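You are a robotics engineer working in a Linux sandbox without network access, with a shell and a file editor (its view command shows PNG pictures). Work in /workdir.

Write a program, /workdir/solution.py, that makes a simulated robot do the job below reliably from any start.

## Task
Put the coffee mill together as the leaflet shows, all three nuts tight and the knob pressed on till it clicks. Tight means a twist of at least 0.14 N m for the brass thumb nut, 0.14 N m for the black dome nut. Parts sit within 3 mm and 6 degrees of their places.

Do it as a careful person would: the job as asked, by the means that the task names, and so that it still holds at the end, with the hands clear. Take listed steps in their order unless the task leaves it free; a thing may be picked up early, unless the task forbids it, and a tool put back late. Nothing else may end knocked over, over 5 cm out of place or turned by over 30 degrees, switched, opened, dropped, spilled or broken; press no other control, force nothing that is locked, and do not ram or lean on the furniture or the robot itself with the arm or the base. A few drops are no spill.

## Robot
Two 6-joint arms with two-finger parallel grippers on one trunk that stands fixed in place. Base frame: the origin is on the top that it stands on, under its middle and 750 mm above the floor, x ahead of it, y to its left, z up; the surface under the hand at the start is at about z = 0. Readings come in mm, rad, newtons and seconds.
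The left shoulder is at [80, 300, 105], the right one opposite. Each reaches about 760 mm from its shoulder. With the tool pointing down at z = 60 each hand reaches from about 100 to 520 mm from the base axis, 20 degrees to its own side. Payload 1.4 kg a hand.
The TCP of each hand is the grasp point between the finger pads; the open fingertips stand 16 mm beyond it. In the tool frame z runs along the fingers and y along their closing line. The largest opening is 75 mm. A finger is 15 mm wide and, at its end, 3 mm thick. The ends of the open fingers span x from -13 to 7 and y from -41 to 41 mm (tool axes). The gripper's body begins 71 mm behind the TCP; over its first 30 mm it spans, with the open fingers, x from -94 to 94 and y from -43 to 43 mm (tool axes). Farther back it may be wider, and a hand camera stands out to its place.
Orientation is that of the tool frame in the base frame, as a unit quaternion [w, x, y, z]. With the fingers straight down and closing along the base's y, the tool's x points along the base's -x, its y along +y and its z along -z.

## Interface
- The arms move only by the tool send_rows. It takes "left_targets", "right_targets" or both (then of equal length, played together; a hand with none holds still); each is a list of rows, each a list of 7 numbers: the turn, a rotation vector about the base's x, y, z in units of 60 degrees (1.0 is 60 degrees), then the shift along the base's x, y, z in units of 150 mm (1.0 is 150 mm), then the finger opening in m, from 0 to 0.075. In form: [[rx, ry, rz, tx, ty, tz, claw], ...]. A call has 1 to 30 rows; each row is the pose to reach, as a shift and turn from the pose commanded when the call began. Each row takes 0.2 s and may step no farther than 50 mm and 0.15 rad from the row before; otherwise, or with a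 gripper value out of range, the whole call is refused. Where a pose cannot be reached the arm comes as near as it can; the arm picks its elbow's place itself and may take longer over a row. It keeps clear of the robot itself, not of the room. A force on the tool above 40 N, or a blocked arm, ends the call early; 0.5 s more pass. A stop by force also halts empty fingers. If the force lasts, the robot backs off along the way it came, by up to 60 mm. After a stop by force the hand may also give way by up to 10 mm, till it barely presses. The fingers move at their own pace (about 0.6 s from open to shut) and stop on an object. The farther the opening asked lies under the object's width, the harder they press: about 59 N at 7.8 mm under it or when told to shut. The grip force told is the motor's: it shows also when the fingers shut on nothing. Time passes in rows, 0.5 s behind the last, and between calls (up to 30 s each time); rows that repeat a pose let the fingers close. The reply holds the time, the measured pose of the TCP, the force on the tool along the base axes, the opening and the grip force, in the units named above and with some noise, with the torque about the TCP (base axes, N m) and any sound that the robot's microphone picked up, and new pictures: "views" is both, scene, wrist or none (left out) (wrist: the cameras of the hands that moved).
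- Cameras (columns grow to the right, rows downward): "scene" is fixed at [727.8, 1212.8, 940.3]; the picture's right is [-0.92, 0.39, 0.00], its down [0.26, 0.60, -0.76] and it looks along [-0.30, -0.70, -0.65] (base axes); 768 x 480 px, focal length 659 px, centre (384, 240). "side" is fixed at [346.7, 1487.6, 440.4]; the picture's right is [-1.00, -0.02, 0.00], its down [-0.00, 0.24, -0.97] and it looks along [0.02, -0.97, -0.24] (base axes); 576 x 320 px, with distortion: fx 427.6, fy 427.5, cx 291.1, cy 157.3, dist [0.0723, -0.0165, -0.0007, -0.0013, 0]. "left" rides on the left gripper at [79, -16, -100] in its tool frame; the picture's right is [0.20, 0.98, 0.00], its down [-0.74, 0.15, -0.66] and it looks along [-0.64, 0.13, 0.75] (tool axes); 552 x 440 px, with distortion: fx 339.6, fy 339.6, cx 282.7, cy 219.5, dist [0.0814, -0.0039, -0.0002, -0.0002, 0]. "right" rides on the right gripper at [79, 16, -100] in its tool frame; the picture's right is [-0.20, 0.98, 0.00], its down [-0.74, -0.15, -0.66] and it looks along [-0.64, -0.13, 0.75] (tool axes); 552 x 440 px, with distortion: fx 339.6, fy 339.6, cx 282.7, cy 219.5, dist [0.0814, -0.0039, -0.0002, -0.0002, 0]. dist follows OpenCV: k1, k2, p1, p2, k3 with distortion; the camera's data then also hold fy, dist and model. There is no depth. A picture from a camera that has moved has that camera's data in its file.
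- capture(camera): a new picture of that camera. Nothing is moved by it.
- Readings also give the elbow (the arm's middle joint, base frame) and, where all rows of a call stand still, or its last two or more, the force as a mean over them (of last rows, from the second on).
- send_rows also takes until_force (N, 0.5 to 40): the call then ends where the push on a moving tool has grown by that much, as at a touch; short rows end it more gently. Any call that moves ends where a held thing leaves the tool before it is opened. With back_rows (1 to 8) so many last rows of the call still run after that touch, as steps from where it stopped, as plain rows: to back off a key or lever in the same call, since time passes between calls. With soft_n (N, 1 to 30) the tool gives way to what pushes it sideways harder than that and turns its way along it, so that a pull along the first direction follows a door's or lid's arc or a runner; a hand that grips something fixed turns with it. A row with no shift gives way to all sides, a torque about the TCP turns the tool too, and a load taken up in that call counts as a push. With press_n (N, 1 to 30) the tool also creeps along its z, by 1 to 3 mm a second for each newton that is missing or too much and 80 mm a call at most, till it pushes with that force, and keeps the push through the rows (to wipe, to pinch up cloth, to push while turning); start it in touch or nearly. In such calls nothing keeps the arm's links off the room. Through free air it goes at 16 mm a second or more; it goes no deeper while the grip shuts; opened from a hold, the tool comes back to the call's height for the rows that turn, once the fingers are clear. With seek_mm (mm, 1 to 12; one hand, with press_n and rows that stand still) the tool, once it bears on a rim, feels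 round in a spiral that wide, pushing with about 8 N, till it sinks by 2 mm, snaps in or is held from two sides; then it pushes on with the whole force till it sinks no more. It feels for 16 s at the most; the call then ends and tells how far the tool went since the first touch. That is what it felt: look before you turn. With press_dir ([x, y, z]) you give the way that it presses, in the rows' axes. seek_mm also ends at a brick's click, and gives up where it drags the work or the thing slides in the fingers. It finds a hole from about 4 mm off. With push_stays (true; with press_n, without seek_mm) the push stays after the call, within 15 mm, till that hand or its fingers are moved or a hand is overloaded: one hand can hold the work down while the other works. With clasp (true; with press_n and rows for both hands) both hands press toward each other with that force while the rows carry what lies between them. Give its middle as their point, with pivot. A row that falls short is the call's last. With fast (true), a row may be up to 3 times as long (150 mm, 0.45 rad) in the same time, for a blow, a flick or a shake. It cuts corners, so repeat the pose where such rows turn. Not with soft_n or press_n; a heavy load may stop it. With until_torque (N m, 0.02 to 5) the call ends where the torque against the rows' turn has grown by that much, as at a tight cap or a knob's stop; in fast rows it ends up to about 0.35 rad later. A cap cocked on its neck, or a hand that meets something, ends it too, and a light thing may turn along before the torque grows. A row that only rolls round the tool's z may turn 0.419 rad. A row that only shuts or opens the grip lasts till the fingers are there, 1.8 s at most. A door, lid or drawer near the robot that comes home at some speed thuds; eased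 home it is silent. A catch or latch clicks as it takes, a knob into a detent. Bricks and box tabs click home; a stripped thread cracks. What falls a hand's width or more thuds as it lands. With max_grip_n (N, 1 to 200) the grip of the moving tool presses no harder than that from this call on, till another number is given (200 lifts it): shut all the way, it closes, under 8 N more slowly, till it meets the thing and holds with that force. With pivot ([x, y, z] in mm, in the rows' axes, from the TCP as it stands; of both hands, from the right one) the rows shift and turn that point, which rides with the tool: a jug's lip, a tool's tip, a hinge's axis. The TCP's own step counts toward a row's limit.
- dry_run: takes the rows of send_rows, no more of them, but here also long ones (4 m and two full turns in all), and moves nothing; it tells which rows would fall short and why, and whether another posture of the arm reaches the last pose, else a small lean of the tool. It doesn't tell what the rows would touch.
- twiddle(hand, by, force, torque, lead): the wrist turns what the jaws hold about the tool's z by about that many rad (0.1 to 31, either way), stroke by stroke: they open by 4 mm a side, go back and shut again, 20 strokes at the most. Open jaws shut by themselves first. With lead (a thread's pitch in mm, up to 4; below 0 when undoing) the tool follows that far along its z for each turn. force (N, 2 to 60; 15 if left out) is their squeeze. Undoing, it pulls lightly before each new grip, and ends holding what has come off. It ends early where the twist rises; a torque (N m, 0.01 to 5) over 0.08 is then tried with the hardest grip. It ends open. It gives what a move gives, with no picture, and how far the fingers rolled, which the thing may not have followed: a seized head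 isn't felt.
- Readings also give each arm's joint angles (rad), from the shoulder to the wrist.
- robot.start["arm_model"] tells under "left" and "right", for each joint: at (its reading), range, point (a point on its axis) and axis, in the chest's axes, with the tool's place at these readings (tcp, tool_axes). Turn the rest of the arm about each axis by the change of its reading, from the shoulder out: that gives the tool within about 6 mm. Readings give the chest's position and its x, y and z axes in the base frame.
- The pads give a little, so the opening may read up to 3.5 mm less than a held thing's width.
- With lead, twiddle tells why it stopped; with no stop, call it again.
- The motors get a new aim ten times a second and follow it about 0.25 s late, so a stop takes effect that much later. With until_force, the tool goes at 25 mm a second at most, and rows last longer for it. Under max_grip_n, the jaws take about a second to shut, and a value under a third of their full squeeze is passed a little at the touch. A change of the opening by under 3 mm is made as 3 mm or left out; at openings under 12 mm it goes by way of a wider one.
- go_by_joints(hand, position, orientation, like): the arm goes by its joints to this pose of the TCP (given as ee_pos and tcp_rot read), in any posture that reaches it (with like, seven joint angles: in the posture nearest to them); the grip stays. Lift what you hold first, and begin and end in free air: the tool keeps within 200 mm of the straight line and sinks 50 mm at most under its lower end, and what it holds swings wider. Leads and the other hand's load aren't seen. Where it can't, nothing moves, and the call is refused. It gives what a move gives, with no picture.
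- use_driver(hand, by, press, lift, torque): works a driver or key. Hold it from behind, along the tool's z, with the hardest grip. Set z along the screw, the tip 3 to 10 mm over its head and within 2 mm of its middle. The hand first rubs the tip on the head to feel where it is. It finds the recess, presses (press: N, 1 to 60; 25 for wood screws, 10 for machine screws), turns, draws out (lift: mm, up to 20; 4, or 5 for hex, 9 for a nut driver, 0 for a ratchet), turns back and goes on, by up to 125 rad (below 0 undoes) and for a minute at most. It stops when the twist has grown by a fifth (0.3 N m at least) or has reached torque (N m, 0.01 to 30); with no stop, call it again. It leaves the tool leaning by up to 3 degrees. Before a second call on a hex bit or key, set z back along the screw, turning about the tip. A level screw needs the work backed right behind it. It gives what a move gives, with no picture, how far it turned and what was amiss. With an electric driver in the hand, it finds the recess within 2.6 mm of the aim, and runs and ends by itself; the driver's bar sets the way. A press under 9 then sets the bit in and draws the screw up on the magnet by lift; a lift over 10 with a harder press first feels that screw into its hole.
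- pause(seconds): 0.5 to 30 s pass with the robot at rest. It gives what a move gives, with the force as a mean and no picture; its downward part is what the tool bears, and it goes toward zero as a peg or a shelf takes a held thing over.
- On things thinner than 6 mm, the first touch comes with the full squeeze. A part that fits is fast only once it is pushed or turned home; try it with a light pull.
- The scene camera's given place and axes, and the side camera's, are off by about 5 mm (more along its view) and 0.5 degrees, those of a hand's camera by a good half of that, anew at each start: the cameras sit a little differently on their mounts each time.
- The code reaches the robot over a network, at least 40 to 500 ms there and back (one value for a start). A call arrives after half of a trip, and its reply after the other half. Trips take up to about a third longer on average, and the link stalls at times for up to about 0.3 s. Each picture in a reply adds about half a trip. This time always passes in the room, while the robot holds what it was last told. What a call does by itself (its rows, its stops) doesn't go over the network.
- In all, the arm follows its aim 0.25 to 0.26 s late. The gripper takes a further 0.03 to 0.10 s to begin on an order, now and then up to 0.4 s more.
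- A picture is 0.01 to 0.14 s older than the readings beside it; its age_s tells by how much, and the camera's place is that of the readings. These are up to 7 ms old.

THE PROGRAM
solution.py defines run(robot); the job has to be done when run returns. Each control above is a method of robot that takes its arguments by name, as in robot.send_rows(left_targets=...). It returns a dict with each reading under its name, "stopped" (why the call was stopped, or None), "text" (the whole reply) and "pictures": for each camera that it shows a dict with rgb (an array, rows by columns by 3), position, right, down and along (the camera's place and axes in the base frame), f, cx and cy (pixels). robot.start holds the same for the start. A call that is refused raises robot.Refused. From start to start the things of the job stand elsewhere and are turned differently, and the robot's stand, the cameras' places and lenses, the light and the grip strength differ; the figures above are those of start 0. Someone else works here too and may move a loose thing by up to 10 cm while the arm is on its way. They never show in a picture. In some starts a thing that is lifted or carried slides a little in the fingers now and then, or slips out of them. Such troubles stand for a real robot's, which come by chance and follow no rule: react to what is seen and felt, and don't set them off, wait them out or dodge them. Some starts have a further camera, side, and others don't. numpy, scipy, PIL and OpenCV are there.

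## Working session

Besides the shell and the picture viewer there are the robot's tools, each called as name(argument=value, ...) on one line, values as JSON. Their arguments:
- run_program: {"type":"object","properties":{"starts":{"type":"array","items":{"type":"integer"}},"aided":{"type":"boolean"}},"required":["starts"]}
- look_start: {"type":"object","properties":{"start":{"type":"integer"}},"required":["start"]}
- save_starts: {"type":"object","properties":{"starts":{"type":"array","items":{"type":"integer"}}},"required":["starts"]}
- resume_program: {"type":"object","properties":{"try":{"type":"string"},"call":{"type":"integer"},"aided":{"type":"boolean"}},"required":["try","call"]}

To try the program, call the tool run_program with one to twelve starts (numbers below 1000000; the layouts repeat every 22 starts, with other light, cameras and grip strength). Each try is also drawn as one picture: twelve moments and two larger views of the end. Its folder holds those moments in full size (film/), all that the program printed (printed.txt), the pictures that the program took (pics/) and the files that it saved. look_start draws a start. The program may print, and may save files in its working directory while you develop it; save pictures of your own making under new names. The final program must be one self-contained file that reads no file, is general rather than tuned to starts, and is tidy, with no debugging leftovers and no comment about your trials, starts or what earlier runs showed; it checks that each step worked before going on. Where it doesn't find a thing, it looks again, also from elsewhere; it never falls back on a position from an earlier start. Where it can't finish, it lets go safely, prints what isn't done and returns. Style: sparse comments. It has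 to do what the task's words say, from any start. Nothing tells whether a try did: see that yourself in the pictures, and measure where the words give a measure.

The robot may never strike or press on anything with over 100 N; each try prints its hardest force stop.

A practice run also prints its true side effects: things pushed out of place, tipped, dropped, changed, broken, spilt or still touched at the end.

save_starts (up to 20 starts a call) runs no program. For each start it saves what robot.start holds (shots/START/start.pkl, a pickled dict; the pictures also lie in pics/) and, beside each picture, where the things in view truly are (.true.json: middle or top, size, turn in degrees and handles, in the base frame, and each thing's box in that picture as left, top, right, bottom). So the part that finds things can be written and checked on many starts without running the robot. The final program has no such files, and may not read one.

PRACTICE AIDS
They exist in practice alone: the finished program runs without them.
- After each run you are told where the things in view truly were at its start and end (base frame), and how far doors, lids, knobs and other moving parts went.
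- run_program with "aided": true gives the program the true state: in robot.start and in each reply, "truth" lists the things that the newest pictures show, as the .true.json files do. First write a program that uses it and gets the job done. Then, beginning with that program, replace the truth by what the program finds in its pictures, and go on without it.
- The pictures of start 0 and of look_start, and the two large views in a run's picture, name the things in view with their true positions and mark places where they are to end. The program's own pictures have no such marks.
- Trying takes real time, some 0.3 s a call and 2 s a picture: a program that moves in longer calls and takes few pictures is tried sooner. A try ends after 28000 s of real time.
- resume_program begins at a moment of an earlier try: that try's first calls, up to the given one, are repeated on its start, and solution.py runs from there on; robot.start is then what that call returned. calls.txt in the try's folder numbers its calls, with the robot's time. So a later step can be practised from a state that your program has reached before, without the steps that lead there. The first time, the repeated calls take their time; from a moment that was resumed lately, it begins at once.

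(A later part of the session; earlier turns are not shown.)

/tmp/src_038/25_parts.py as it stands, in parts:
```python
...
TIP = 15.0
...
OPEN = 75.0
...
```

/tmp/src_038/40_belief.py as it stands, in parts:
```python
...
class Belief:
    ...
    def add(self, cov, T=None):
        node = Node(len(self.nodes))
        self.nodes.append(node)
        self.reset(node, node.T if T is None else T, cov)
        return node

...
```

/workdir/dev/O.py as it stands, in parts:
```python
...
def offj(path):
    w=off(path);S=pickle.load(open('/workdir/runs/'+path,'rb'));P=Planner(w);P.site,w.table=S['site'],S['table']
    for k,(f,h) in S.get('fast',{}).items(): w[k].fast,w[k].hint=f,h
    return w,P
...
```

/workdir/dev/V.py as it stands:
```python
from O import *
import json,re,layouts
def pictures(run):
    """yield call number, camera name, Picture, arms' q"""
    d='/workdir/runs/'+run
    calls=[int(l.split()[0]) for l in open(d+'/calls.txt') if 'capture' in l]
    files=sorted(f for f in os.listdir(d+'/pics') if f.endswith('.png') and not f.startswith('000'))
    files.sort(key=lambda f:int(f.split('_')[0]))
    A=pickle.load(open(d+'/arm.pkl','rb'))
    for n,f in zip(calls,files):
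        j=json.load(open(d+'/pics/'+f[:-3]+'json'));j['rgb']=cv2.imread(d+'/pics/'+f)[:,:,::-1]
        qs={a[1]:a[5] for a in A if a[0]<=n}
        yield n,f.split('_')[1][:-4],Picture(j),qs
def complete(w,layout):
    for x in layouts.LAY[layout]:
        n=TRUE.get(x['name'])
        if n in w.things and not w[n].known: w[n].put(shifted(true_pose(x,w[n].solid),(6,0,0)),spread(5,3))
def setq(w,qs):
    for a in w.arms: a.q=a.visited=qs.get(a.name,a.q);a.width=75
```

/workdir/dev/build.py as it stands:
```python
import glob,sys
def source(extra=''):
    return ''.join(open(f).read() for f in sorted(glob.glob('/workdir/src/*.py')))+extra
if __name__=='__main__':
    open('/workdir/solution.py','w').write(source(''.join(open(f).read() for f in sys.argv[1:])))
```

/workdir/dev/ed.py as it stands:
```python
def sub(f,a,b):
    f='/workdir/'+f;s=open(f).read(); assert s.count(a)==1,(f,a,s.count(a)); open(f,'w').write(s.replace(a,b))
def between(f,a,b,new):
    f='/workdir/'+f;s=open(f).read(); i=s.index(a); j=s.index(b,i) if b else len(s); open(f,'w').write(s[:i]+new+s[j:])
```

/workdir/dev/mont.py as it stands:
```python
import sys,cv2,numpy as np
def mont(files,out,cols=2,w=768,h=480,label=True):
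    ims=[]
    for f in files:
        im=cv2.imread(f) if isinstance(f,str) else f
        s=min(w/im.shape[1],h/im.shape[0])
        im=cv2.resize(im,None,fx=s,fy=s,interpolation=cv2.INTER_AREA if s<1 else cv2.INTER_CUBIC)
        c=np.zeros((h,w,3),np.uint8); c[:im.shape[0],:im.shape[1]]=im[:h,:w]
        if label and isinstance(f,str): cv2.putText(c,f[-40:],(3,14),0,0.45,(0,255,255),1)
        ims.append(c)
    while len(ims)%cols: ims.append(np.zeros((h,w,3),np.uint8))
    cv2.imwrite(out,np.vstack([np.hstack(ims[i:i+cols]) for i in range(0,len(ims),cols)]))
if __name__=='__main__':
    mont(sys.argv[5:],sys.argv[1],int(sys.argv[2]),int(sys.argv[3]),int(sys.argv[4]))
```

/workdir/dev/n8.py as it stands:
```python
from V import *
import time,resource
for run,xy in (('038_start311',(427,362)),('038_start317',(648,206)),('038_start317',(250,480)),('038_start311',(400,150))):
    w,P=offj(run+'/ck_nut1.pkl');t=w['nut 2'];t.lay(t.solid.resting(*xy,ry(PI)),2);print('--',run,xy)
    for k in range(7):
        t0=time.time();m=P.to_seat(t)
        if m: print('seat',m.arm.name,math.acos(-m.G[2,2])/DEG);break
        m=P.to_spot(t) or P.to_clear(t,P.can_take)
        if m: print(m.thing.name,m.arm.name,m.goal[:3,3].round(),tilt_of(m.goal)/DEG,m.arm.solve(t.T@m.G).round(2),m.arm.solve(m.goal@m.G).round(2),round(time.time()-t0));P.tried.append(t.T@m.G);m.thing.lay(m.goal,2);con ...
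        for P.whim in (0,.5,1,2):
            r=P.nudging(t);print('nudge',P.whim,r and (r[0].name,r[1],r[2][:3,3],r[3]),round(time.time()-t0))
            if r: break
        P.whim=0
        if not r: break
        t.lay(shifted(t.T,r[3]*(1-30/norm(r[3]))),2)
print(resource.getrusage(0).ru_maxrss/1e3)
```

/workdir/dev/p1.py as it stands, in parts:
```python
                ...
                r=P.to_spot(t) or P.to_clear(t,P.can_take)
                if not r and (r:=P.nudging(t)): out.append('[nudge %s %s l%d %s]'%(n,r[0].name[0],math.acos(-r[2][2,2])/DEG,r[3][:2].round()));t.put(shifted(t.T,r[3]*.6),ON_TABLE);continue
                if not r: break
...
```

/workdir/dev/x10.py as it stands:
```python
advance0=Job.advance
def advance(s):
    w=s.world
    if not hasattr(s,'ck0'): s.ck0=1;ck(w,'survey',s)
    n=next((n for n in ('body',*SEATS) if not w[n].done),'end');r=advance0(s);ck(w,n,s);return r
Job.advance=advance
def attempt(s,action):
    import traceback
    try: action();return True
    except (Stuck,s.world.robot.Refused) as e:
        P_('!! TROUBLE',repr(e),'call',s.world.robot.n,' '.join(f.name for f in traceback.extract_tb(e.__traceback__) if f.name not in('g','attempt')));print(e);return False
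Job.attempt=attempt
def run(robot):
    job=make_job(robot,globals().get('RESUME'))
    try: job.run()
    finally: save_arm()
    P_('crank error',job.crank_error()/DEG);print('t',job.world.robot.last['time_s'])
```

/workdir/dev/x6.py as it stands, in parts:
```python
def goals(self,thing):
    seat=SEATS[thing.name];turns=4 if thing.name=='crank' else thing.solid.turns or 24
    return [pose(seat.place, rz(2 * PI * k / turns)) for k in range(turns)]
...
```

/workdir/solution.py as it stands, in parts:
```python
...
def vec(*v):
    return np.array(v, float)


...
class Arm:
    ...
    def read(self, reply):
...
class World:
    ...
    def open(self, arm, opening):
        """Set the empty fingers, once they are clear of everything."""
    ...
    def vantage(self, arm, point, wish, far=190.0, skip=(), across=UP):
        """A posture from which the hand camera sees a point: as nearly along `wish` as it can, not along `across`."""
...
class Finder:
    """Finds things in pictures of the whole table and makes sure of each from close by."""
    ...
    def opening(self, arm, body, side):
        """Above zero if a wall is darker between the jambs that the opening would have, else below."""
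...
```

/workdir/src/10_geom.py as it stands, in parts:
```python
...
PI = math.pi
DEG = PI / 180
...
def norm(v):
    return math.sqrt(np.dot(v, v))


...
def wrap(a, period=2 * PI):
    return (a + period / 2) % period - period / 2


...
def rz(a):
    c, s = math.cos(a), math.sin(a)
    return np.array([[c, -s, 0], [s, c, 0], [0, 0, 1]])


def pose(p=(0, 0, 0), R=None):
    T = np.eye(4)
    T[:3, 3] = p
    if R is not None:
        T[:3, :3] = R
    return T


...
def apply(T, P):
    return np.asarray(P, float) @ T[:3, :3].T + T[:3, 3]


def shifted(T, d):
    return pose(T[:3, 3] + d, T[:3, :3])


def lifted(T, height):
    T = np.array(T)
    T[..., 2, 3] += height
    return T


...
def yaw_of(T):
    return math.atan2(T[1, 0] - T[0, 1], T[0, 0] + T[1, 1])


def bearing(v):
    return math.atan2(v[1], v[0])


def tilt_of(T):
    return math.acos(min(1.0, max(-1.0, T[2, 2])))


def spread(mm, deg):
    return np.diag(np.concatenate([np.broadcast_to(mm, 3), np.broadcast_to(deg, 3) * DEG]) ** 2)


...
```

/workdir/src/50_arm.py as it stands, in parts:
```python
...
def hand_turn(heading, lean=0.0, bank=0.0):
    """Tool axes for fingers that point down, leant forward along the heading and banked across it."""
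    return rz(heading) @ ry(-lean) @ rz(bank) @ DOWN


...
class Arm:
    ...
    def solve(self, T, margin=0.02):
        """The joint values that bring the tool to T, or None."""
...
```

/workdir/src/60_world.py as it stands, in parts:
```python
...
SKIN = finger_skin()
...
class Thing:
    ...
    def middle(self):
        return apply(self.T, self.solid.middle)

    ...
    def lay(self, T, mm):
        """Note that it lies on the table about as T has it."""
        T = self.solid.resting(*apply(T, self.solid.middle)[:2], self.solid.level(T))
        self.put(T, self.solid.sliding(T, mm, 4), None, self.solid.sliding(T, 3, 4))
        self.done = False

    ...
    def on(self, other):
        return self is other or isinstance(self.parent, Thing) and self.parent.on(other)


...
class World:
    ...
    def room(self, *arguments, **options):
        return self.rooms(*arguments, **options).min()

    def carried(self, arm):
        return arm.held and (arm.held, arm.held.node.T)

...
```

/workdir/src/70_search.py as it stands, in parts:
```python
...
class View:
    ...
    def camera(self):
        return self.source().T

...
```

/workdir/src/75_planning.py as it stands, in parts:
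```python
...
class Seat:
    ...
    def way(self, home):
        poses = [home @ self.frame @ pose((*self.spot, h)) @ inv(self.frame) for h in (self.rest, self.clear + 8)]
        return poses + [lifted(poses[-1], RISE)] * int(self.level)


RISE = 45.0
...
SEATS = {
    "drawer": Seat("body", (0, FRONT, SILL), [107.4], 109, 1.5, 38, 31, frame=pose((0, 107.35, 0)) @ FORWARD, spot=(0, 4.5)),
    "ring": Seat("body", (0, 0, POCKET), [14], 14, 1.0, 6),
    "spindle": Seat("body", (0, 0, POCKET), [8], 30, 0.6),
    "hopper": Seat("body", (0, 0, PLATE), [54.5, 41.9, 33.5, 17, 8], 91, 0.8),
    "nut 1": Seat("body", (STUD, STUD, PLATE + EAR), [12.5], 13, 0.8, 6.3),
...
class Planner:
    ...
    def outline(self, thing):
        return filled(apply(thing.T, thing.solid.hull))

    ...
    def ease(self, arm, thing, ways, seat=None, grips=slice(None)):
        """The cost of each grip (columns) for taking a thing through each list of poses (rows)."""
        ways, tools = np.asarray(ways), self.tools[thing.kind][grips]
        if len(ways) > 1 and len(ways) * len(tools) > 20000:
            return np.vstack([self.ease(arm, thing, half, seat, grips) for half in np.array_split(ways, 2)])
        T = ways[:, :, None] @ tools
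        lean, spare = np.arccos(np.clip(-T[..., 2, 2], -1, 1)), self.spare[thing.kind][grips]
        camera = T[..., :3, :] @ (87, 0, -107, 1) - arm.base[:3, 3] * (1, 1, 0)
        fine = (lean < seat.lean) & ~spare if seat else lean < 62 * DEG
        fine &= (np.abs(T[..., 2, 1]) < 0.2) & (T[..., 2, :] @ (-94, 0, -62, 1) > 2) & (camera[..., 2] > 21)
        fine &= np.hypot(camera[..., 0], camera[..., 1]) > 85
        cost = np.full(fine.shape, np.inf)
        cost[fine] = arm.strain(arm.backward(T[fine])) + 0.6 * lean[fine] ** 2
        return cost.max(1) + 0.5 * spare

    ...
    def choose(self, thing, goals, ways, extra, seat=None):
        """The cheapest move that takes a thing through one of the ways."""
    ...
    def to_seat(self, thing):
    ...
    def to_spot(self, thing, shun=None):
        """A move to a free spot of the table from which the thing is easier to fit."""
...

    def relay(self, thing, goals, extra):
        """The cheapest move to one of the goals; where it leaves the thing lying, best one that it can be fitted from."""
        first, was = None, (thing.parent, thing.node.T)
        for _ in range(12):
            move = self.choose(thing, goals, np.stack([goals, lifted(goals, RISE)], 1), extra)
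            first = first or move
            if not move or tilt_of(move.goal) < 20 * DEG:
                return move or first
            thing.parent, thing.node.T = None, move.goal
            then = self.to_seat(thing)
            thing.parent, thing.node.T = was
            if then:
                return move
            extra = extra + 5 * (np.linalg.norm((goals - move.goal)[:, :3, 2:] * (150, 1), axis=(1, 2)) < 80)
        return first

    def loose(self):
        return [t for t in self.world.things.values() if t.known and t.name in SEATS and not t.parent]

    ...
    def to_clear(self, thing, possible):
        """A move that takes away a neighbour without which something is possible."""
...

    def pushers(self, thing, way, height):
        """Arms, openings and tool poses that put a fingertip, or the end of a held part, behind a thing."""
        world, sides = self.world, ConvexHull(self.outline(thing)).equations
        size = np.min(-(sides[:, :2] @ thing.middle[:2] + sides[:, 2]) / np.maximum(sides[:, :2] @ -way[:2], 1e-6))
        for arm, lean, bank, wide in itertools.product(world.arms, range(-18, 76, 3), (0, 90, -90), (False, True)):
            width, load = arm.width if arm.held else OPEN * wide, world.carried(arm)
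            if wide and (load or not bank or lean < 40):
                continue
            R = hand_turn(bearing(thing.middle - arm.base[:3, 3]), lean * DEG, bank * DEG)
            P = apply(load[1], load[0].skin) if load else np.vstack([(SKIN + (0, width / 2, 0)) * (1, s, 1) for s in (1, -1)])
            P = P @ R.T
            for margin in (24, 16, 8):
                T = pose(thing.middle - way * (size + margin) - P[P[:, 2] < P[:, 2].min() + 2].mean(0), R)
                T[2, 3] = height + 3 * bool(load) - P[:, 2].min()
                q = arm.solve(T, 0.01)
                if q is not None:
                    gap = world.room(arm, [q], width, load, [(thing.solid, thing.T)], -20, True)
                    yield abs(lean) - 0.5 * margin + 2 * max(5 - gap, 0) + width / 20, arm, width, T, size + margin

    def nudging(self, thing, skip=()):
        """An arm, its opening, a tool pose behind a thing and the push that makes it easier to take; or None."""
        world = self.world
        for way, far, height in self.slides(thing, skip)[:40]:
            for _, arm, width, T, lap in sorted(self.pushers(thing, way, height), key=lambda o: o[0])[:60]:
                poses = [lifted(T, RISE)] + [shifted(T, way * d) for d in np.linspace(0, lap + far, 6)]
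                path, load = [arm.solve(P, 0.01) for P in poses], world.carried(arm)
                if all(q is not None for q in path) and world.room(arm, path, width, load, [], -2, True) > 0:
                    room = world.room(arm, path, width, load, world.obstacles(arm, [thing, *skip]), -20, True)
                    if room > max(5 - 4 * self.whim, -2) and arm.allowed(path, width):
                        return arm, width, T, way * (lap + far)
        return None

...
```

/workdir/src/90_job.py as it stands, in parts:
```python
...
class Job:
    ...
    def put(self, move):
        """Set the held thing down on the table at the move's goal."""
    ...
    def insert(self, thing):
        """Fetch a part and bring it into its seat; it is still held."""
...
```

```bash
cd /workdir; python - <<'E'
import cv2,sys
sys.path.insert(0,'dev')
from mont import mont
ims=[]
for n in ('0993','0996','0999','1003','1043','1045'):
    im=cv2.imread('runs/040_start311/o/%s.jpg'%n)
    if im is None: continue
    cv2.putText(im,n,(5,20),0,.7,(0,255,255),2);ims.append(im)
mont(ims,'view/a.png',3,552,440)
E
ls runs/040_start311/o | awk -F. '$1>1036 && $1<1075' | tr '\n' ' '; grep -n "" runs/040_start311/log.txt | sed -n '618,649p' | cut -c1-120
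```

```text
1038.jpg 1040.jpg 1043.jpg 1044.jpg 1048.jpg 1053.jpg 1055.jpg 1057.jpg 1059.jpg 1061.jpg 1063.jpg 1065.jpg 1069.jpg 1070.jpg 618:  in_seat ('crank', array([0., 0., 0.]), -92.98711045673234)
619:  swing_crank 4.6248532564875084
620:  to_seat knob left w29 lean30 q[ 0.62  0.68  1.43  0.79 -0.86 -1.29]
621:   see#981 knob s0.76 p1.00 inn [ 0.9 -0.9  2.3 -0.9 -0.   0.1] 
622:   see#983 knob s0.73 p0.99 inn [-0.1 -1.1  2.  -1.4 -0.   0.2] 
623:   see#985 knob s0.72 p1.00 inn [-0.6  0.7  1.1  0.8  0.1 -0.2] 
624:   see#991 knob s0.80 p0.67 inn [-0.1  0.9  1.5  0.7  0.1 -0.6] 
625:  take (True, 'knob', 25.8, 'level 22.4/22.0', 'call', 991, 't', 2239.7, None)
626:   see#993 knob s0.76 p0.67 inn [-0.2  0.3  0.1  0.4  0.6 -0.4] 
627:   see#993 body s0.71 p0.39 inn [ 0.5 -0.1 -0.9  0.3 -0.2 -0.1] 
628:   see#993 hopper s0.73 p0.17 inn [ 0.4  0.7 -0.2 -0.3  0.5  0.6] 
629:   see#993 drawer s0.70 p0.21 inn [ 0.4  0.3 -0.4  0.7 -0.7  0.1] 
630:   see#993 crank s0.78 p0.16 inn [ 0.6 -0.6  0.   0.9  0.2  0.2] 
631:   see#993 lid s0.85 p0.31 inn [-0.1  0.2 -0.2 -0.1 -0.3 -0.1] 
632:   see#993 wheel s0.59 p0.28 inn [-0.   0.4 -0.1  1.2 -1.4 -0. ] 
633:   see#993 dome s0.65 p0.53 inn [0.4 0.1 0.2 0.5 0.4 0.1] 
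634:   see#993 nut 1 s0.65 p0.95 inn [-0.5  0.2 -1.  -0.4 -0.2  0.3] 
635:   see#993 nut 2 s0.71 p0.96 inn [-0.4 -0.1 -0.9  0.7 -0.4  0.1] 
636:   see#995 knob s0.69 p0.67 inn [ 0.3  0.2  0.8  0.3 -0.  -0.6] 
637:   see#995 body s0.66 p0.29 inn [ 0.4  0.2 -0.2  0.1 -0.1 -0.3] 
638:   see#995 hopper s0.73 p0.16 inn [ 0.1  0.3  0.1 -1.5 -0.6  0.2] 
639:   see#995 drawer s0.57 p0.13 inn [ 0.2  0.5 -0.2 -0.3  0.1  1.2] 
640:   see#995 crank s0.76 p0.16 inn [0.6 0.1 0.2 0.6 0.4 0.1] 
641:   see#995 lid s0.84 p0.31 inn [-0.   0.1 -0.2  0.4 -0.2 -0.3] 
642:   see#995 wheel s0.58 p0.28 inn [ 0.   0.4 -0.1  1.  -1.3 -0.4] 
643:   see#995 dome s0.61 p0.52 inn [ 0.4 -0.1  0.7  0.3  0.9  0.1] 
644:   see#995 nut 1 s0.65 p0.96 inn [-0.2  0.5 -0.8  0.3 -0.9  0.1] 
645:   see#995 nut 2 s0.71 p0.96 inn [-0.2 -0.1 -0.8  0.5 -0.4  0.2] 
646:   see#996 crank s0.75 p0.61 inn [-0.1  0.3  0.5  0.9 -0.3 -0.1] 
647:   see#996 lid s0.71 p0.16 inn [ 0.5  0.1 -1.8 -0.3 -0.2  2.5] 
648:   see#996 knob s0.74 p0.72 inn [-2.3 -5.8  0.4 -6.2  5.7  0.5] MOVED
649:   see#996 wheel s0.43 p0.19 inn [ 0.5  0.2  0.5 -0.8 -2.7  0.6] [ WARN:0@0.036] global loadsave.cpp:275 findDecoder imread_('runs/040_start311/o/1045.jpg'): can't open/read file: check file path/integrity
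```

View /workdir/view/a.png

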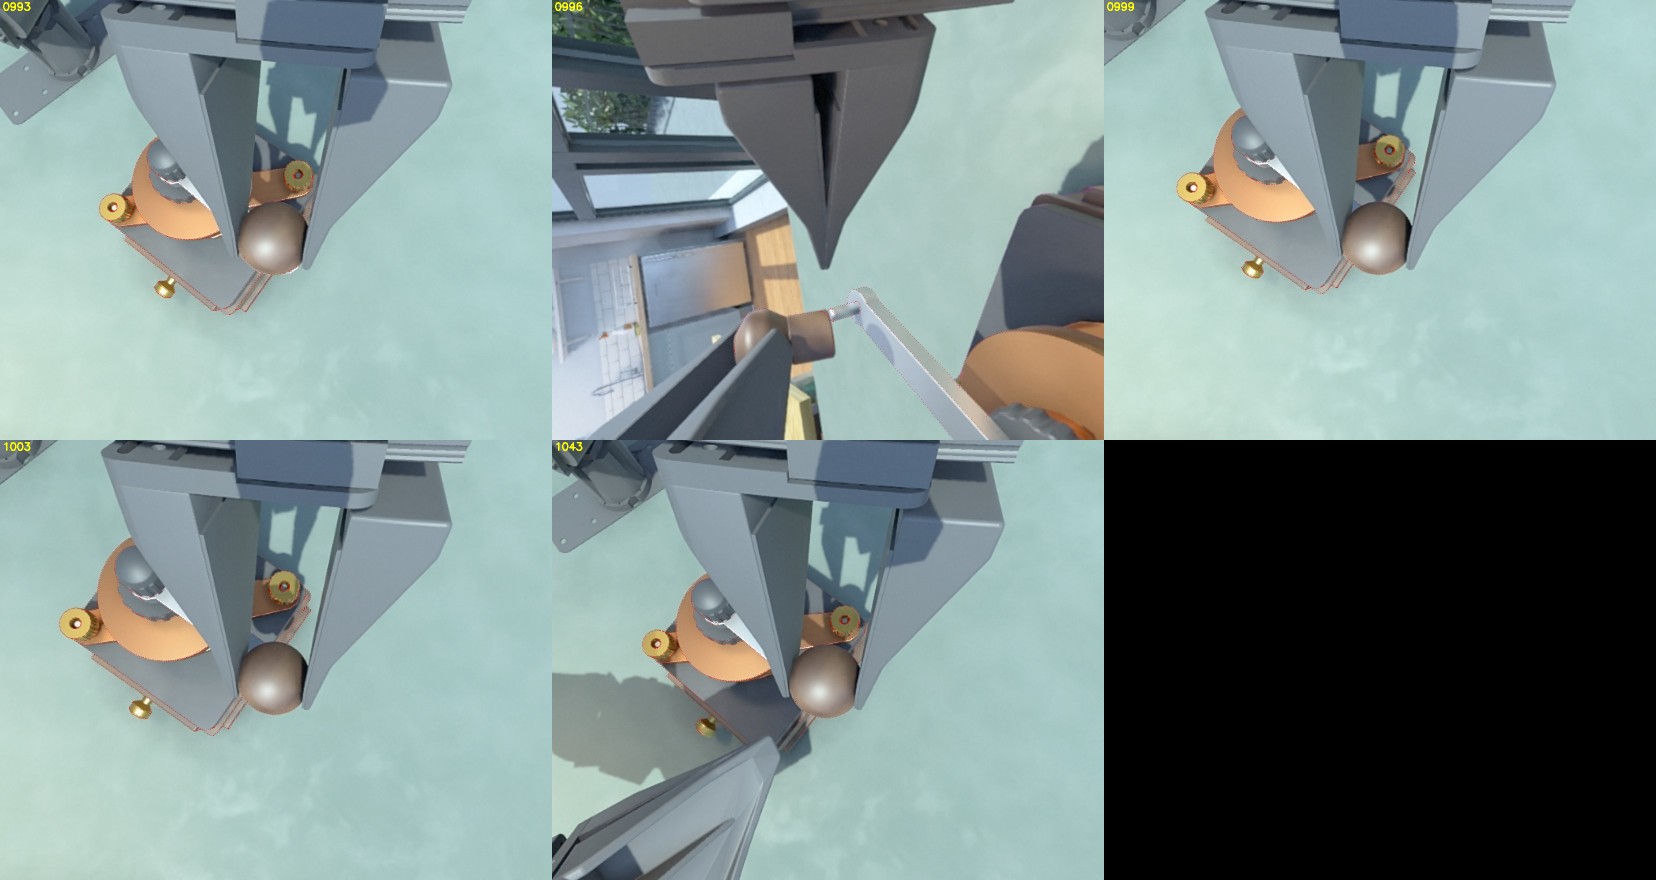

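```bash
cd /workdir; for d in runs/03[128]_*; do f=$d/log.txt; grep -q "to_seat knob" $f || continue; echo "$(basename $d | cut -c10-) $(sed -n '/to_seat.* knob/,$p' $f | awk '/take \(True, .knob/{printf "w%s ",$4} /ACROSS knob/{printf "A"} /peck \(15.8, False/{printf "p"} /peck \(15.8, True/{printf "P"} /press/{printf "!"} /TROUBLE/{printf " T "} /to_seat knob/{q=$NF; printf "[%s]",q}' | tr -d ,)"; done | paste - - ; cat runs/03[128]_*/log.txt | grep TROUBLE | sed -E "s/.*Stuck\('([^']*)'.*/\1/" | sort | uniq -c | sort -rn | head -30
```

```text
267 w39.2 w39.2 [-0.96]]w26.8 pppppP! T  T  T  T  T  T 	269 w39.2 w26.9 [0.23]]w27.0 !
272 w27.1 [-0.21]]w26.9 P!	276 w27.0 [0.06]]w27.0 !
278 []]w27.0 ppP!	281 w27.4 [-0.21]]w26.9 P! T [-1.89]]w27.4 ! T  T  T  T  T 
286 w27.3 w26.8 [0.24]]w26.8 !	287 w26.9 [0.06]]w26.9 !
288 w27.3 w26.9 [-0.01]]w26.9 !	289 w39.1 [-1.15]]w27.0 !
293 w26.9 [0.18]]w26.9 !	295 [-0.76]]w26.6 pppp T [-0.62]]w27.8 pppp T [-0.69]]w26.3 P! T []]w25.9 pP! T [-0.64]]w26.3 P! T 
297 w39.3 [0.42]]w26.9 !	303 w26.9 w26.9 [-0.07]]w26.9 P!
305 w39.4 [-1.16]]w27.2 ! T []]w27.0 ! T w27.0 [-0.07]]w27.0 ! T []]w25.9 ! T  T  T 	307 w27.2 [-1.91]]w27.2 pP!
308 w27.4 w26.8 [-0.05]]w26.8 A!	309 w26.9 [0.11]]w26.9 A!
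314 w26.8 w26.8 w26.8 w26.8 [0.04]]w26.8 A!	320 w39.2 [1.31]]w26.9 AP!
323 w27.1 [0.59]]w26.8 A!	324 w27.3 w26.9 [-0.08]]w26.9 A!
326 [0.71]]w26.9 A!	328 w26.9 [-0.22]]w26.9 A!
     17 the knob is out of reach
     13 the nut 2 is out of reach
     11 not found: hopper
      8 the left arm is held up
      8 the drawer does not go in
      7 the dome is not in its place
      7 the crank is out of reach
      6 the nut 2 does not go in
      6 the left hand cannot reach
      5 the nut 1 is out of reach
      5 the knob is not in its place
      5 the crank could not be taken
      5 not found: drawer
      4 the knob has missed its seat
      3 the nut 2 slipped out of the fingers
      3 not found: dome
      2 the nut 1 slipped out of the fingers
      2 the knob cannot be brought to its place
      2 the hopper slipped out of the fingers
      2 the dome does not go in
      2 not found: crank
      1 the wheel is held fast
      1 the ring slipped out of the fingers
      1 the ring does not go in
      1 the right arm is held up
      1 the nut 1 is not in its place
      1 the lid slipped out of the fingers
      1 the left hand is held up
      1 the knob slipped out of the fingers
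      1 the fingers have lost the nut 1
```

```bash
cd /workdir/dev; python - <<'E'
from ed import *
f='src/75_planning.py'
sub(f,'''        fine &= np.hypot(camera[..., 0], camera[..., 1]) > 85
''','''        fine &= np.hypot(camera[..., 0], camera[..., 1]) > 85
        if seat is SEATS["knob"] and self.whim < 2:
            fine &= T[..., 2, 0] < 0.15  # the camera has to see under the knob
''')
between(f,'    def relay(self','    def loose(self)','''    def relay(self, thing, goals, extra):
        """The cheapest move to one of the goals; where it leaves the thing lying, best so that there is a way on."""
        first, was = None, (thing.parent, thing.node.T)
        ways, up = np.stack([goals, lifted(goals, RISE)], 1), goals[:, 2, 2] > 0.9
        for _ in range(12):
            move = self.choose(thing, goals, ways, extra)
            first = first or move
            if not move or move.goal[2, 2] > 0.9:
                return move or first
            thing.parent, thing.node.T = None, move.goal
            onward = self.to_seat(thing) or up.any() and self.choose(thing, goals[up], ways[up], extra[up])
            thing.parent, thing.node.T = was
            if onward:
                return move
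            extra = extra + 5 * (np.linalg.norm((goals - move.goal)[:, :3, 2:] * (150, 1), axis=(1, 2)) < 80)
        return first

''')
between(f,'    def pushers(self','    def nudging(self','''    def pushers(self, thing, way, height):
        """Arms, openings and tool poses that put fingertips, or the end of a held part, behind a thing."""
        world, sides = self.world, ConvexHull(self.outline(thing)).equations
        size = np.min(-(sides[:, :2] @ thing.middle[:2] + sides[:, 2]) / np.maximum(sides[:, :2] @ -way[:2], 1e-6))
        for arm, lean in itertools.product(world.arms, range(-18, 76, 3)):
            heading, load = bearing(thing.middle - arm.base[:3, 3]), world.carried(arm)
            abreast = wrap(bearing(way) - heading, PI)
            shapes = [(arm.width if load else 0, bank, 0) for bank in (0, PI / 2, -PI / 2)]
            if not load:
                shapes += [(OPEN, bank, 4) for bank in (PI / 2, -PI / 2) if lean >= 40]
                shapes += [(14, abreast, -25)] * (abs(math.sin(lean * DEG) * math.sin(abreast)) < 0.3)
            for width, bank, cost in shapes:
                R, fingers = hand_turn(heading, lean * DEG, bank), SKIN + (0, width / 2, 0)
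                P = (apply(load[1], load[0].skin) if load else np.vstack([fingers, fingers * (1, -1, 1)])) @ R.T
                tip = R[:, 2] * TIP if cost < 0 else P[P[:, 2] < P[:, 2].min() + 2].mean(0)
                for margin in (24, 16, 8):
                    T = pose(thing.middle - way * (size + margin) - tip, R)
                    T[2, 3] = height + 3 * bool(load) - P[:, 2].min()
                    q = arm.solve(T, 0.01)
                    if q is not None:
                        gap = world.room(arm, [q], width, load, [(thing.solid, thing.T)], -20, True)
                        yield abs(lean) - 0.5 * margin + 2 * max(5 - gap, 0) + cost, arm, width, T, size + margin

''')
E
cat > n10.py <<'E'
from V import *
import glob,time
seen=set()
for f in sorted(glob.glob('/workdir/runs/03[128]_*/ck_dome.pkl'),reverse=True):
    run=f.split('/')[-2];lay=int(run.split('start')[1])%22
    if lay in seen: continue
    seen.add(lay);w,P=offj(run+'/ck_dome.pkl');t=w['knob'];c=w['crank']
    c.put(pose(SEATS['crank'].place,rz(yaw_of(w['body'].T)-yaw_of(w['spindle'].T))),spread(1,1),w['spindle']);c.done=True
    if not t.known: print(run,'unknown');continue
    out=[];t0=time.time()
    for k in range(5):
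        m=P.to_seat(t)
        if m: out.append('SEAT %s lean %.0f x %.2f'%(m.arm.name,math.acos(-m.G[2,2])/DEG,m.G[2,0]));break
        m=P.to_spot(t) or P.to_clear(t,P.can_take)
        if m: out.append('%s/%s/%d'%(m.thing.name,m.arm.name,tilt_of(m.goal)/DEG));m.thing.lay(m.goal,2);continue
        r=P.nudging(t);out.append('nudge %s'%(r and r[1]))
        if not r: break
        t.lay(shifted(t.T,r[3]*(1-30/norm(r[3]))),2)
    print(run,lay,out,round(time.time()-t0),flush=True)
E
(timeout 560 python n10.py > /tmp/n10.txt 2>&1 &) ; timeout 560 python n8.py | cut -c1-120; sleep 100; cat /tmp/n10.txt
```

```text
-- 038_start311 (427, 362)
nudge 0 ('left', 14, array([430.08, 328.64,  16.53]), array([  0.  , 143.88,   0.  ])) 24
nut 2 left [212. 233.  11.] 90.0 [ 0.65  0.23  2.17  0.12 -0.64 -0.72] [-0.84  0.45  2.09  1.25  0.28 -0.38] 3
seat left 42.0
-- 038_start317 (648, 206)
nudge 0 None 41
nudge 0.5 ('left', 0, array([674.73, 207.4 ,  13.74]), array([-143.88,    0.  ,    0.  ])) 42
nut 2 left [272. 277.  11.] 90.0 [-0.29  0.45  1.9   0.11  0.39  0.4 ] [ 0.44  0.44  2.12  1.18 -0.56  0.73] 7
nut 2 left [337. 362.  11.] 90.0 [ 0.07 -0.07  2.33  0.95 -0.02  1.26] [ 0.23  0.29  1.93  1.   -0.02  0.04] 5
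seat left 42.0
-- 038_start317 (250, 480)
nut 2 left [242. 307.  11.] 90.0 [ 0.73 -0.5   2.84  0.03  0.03  0.04] [ 0.59  0.42  2.15  1.23 -0.48  0.59] 9
nut 2 left [367. 300.  11.] 90.0 [ 0.22 -0.18  2.42  0.96 -0.02  1.1 ] [ 0.01  0.37  1.82  1.03 -0.02 -0.  ] 4
seat left 42.0
-- 038_start311 (400, 150)
nut 2 right [305. 145.  11.] 90.0 [ 1.03  0.67  1.53  0.12 -0.36 -0.3 ] [ 0.8   0.97  1.1   1.02  0.74 -1.51] 9
seat left 42.0
188.344
038_start328 20 ['knob/left/80', 'knob/left/0', 'SEAT left lean 24 x -0.41'] 8
038_start326 18 ['knob/left/0', 'SEAT left lean 24 x -0.41'] 4
038_start324 16 ['knob/left/80', 'knob/left/0', 'SEAT left lean 30 x -0.50'] 9
038_start323 15 ['knob/left/0', 'SEAT left lean 24 x -0.41'] 8
038_start320 12 ['nudge 0', 'knob/left/0', 'SEAT left lean 24 x -0.41'] 7
038_start314 6 ['knob/left/80', 'knob/left/0', 'SEAT left lean 30 x -0.50'] 8
038_start309 1 ['knob/left/0', 'SEAT left lean 30 x -0.50'] 6
038_start308 0 ['knob/left/80', 'knob/left/0', 'SEAT left lean 30 x -0.50'] 8
032_start307 21 ['knob/left/80', 'knob/left/0', 'SEAT left lean 24 x -0.41'] 10
032_start305 19 ['knob/left/80', 'knob/left/0', 'SEAT left lean 24 x -0.41'] 7
032_start303 17 ['knob/left/80', 'knob/left/0', 'SEAT left lean 30 x -0.50'] 8
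032_start297 11 ['knob/left/80', 'knob/left/0', 'SEAT left lean 24 x -0.41'] 7
032_start295 9 ['knob/left/0', 'SEAT left lean 18 x -0.31'] 4
032_start293 7 ['knob/left/0', 'SEAT left lean 24 x -0.41'] 6
032_start289 3 ['knob/left/80', 'knob/left/0', 'SEAT left lean 24 x -0.41'] 8
032_start288 2 ['knob/left/80', 'knob/left/0', 'SEAT left lean 24 x -0.41'] 8
031_start278 14 ['knob/left/0', 'SEAT left lean 24 x -0.41'] 5
031_start272 8 ['knob/left/80', 'knob/left/0', 'SEAT left lean 24 x -0.41'] 8
031_start269 5 ['knob/left/80', 'knob/left/0', 'SEAT left lean 24 x -0.41'] 7
```

```bash
cd /workdir; rm -rf /tmp/src_041; cp -r src /tmp/src_041; python dev/build.py dev/H.py dev/F0.py dev/x10.py; python -c "import ast;ast.parse(open('solution.py').read())"; cd dev; cat > n11.py <<'E'
from V import *
run='038_start312';w,P=offj(run+'/ck_survey.pkl');F=Finder(w)
for n,c,pic,qs in pictures(run):
    if n in(55,57):
        setq(w,qs);w.snap=lambda a:pic
        print(n,[F.opening(getattr(w,c),w['body'],s) for s in(-1,1)])
print(w.vantage(w.left,vec(427,362,7),vec(.9,0,-1),230))
E
python n11.py
```

```text
   see#57 body s0.48 p0.69 inn [-1.4 -2.8  0.4 -0.2  0.4 -0.1] 
   see#57 body s0.47 p0.69 inn [-0.6 -4.5 -1.5 -0.9  0.  -0.2] MOVED
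55 [0.0, np.float32(0.015036963)]
   see#57 body s0.68 p0.90 inn [ 1.1  4.5 -0.1  0.4 -0.   0.2] 
   see#57 body s0.68 p0.90 inn [-0.   0.5 -0.   0.2 -0.   0.1] 
57 [np.float64(-0.06810348292725506), 0.0]
[ 0.09  0.05  1.82  0.97  0.02 -0.31]
```

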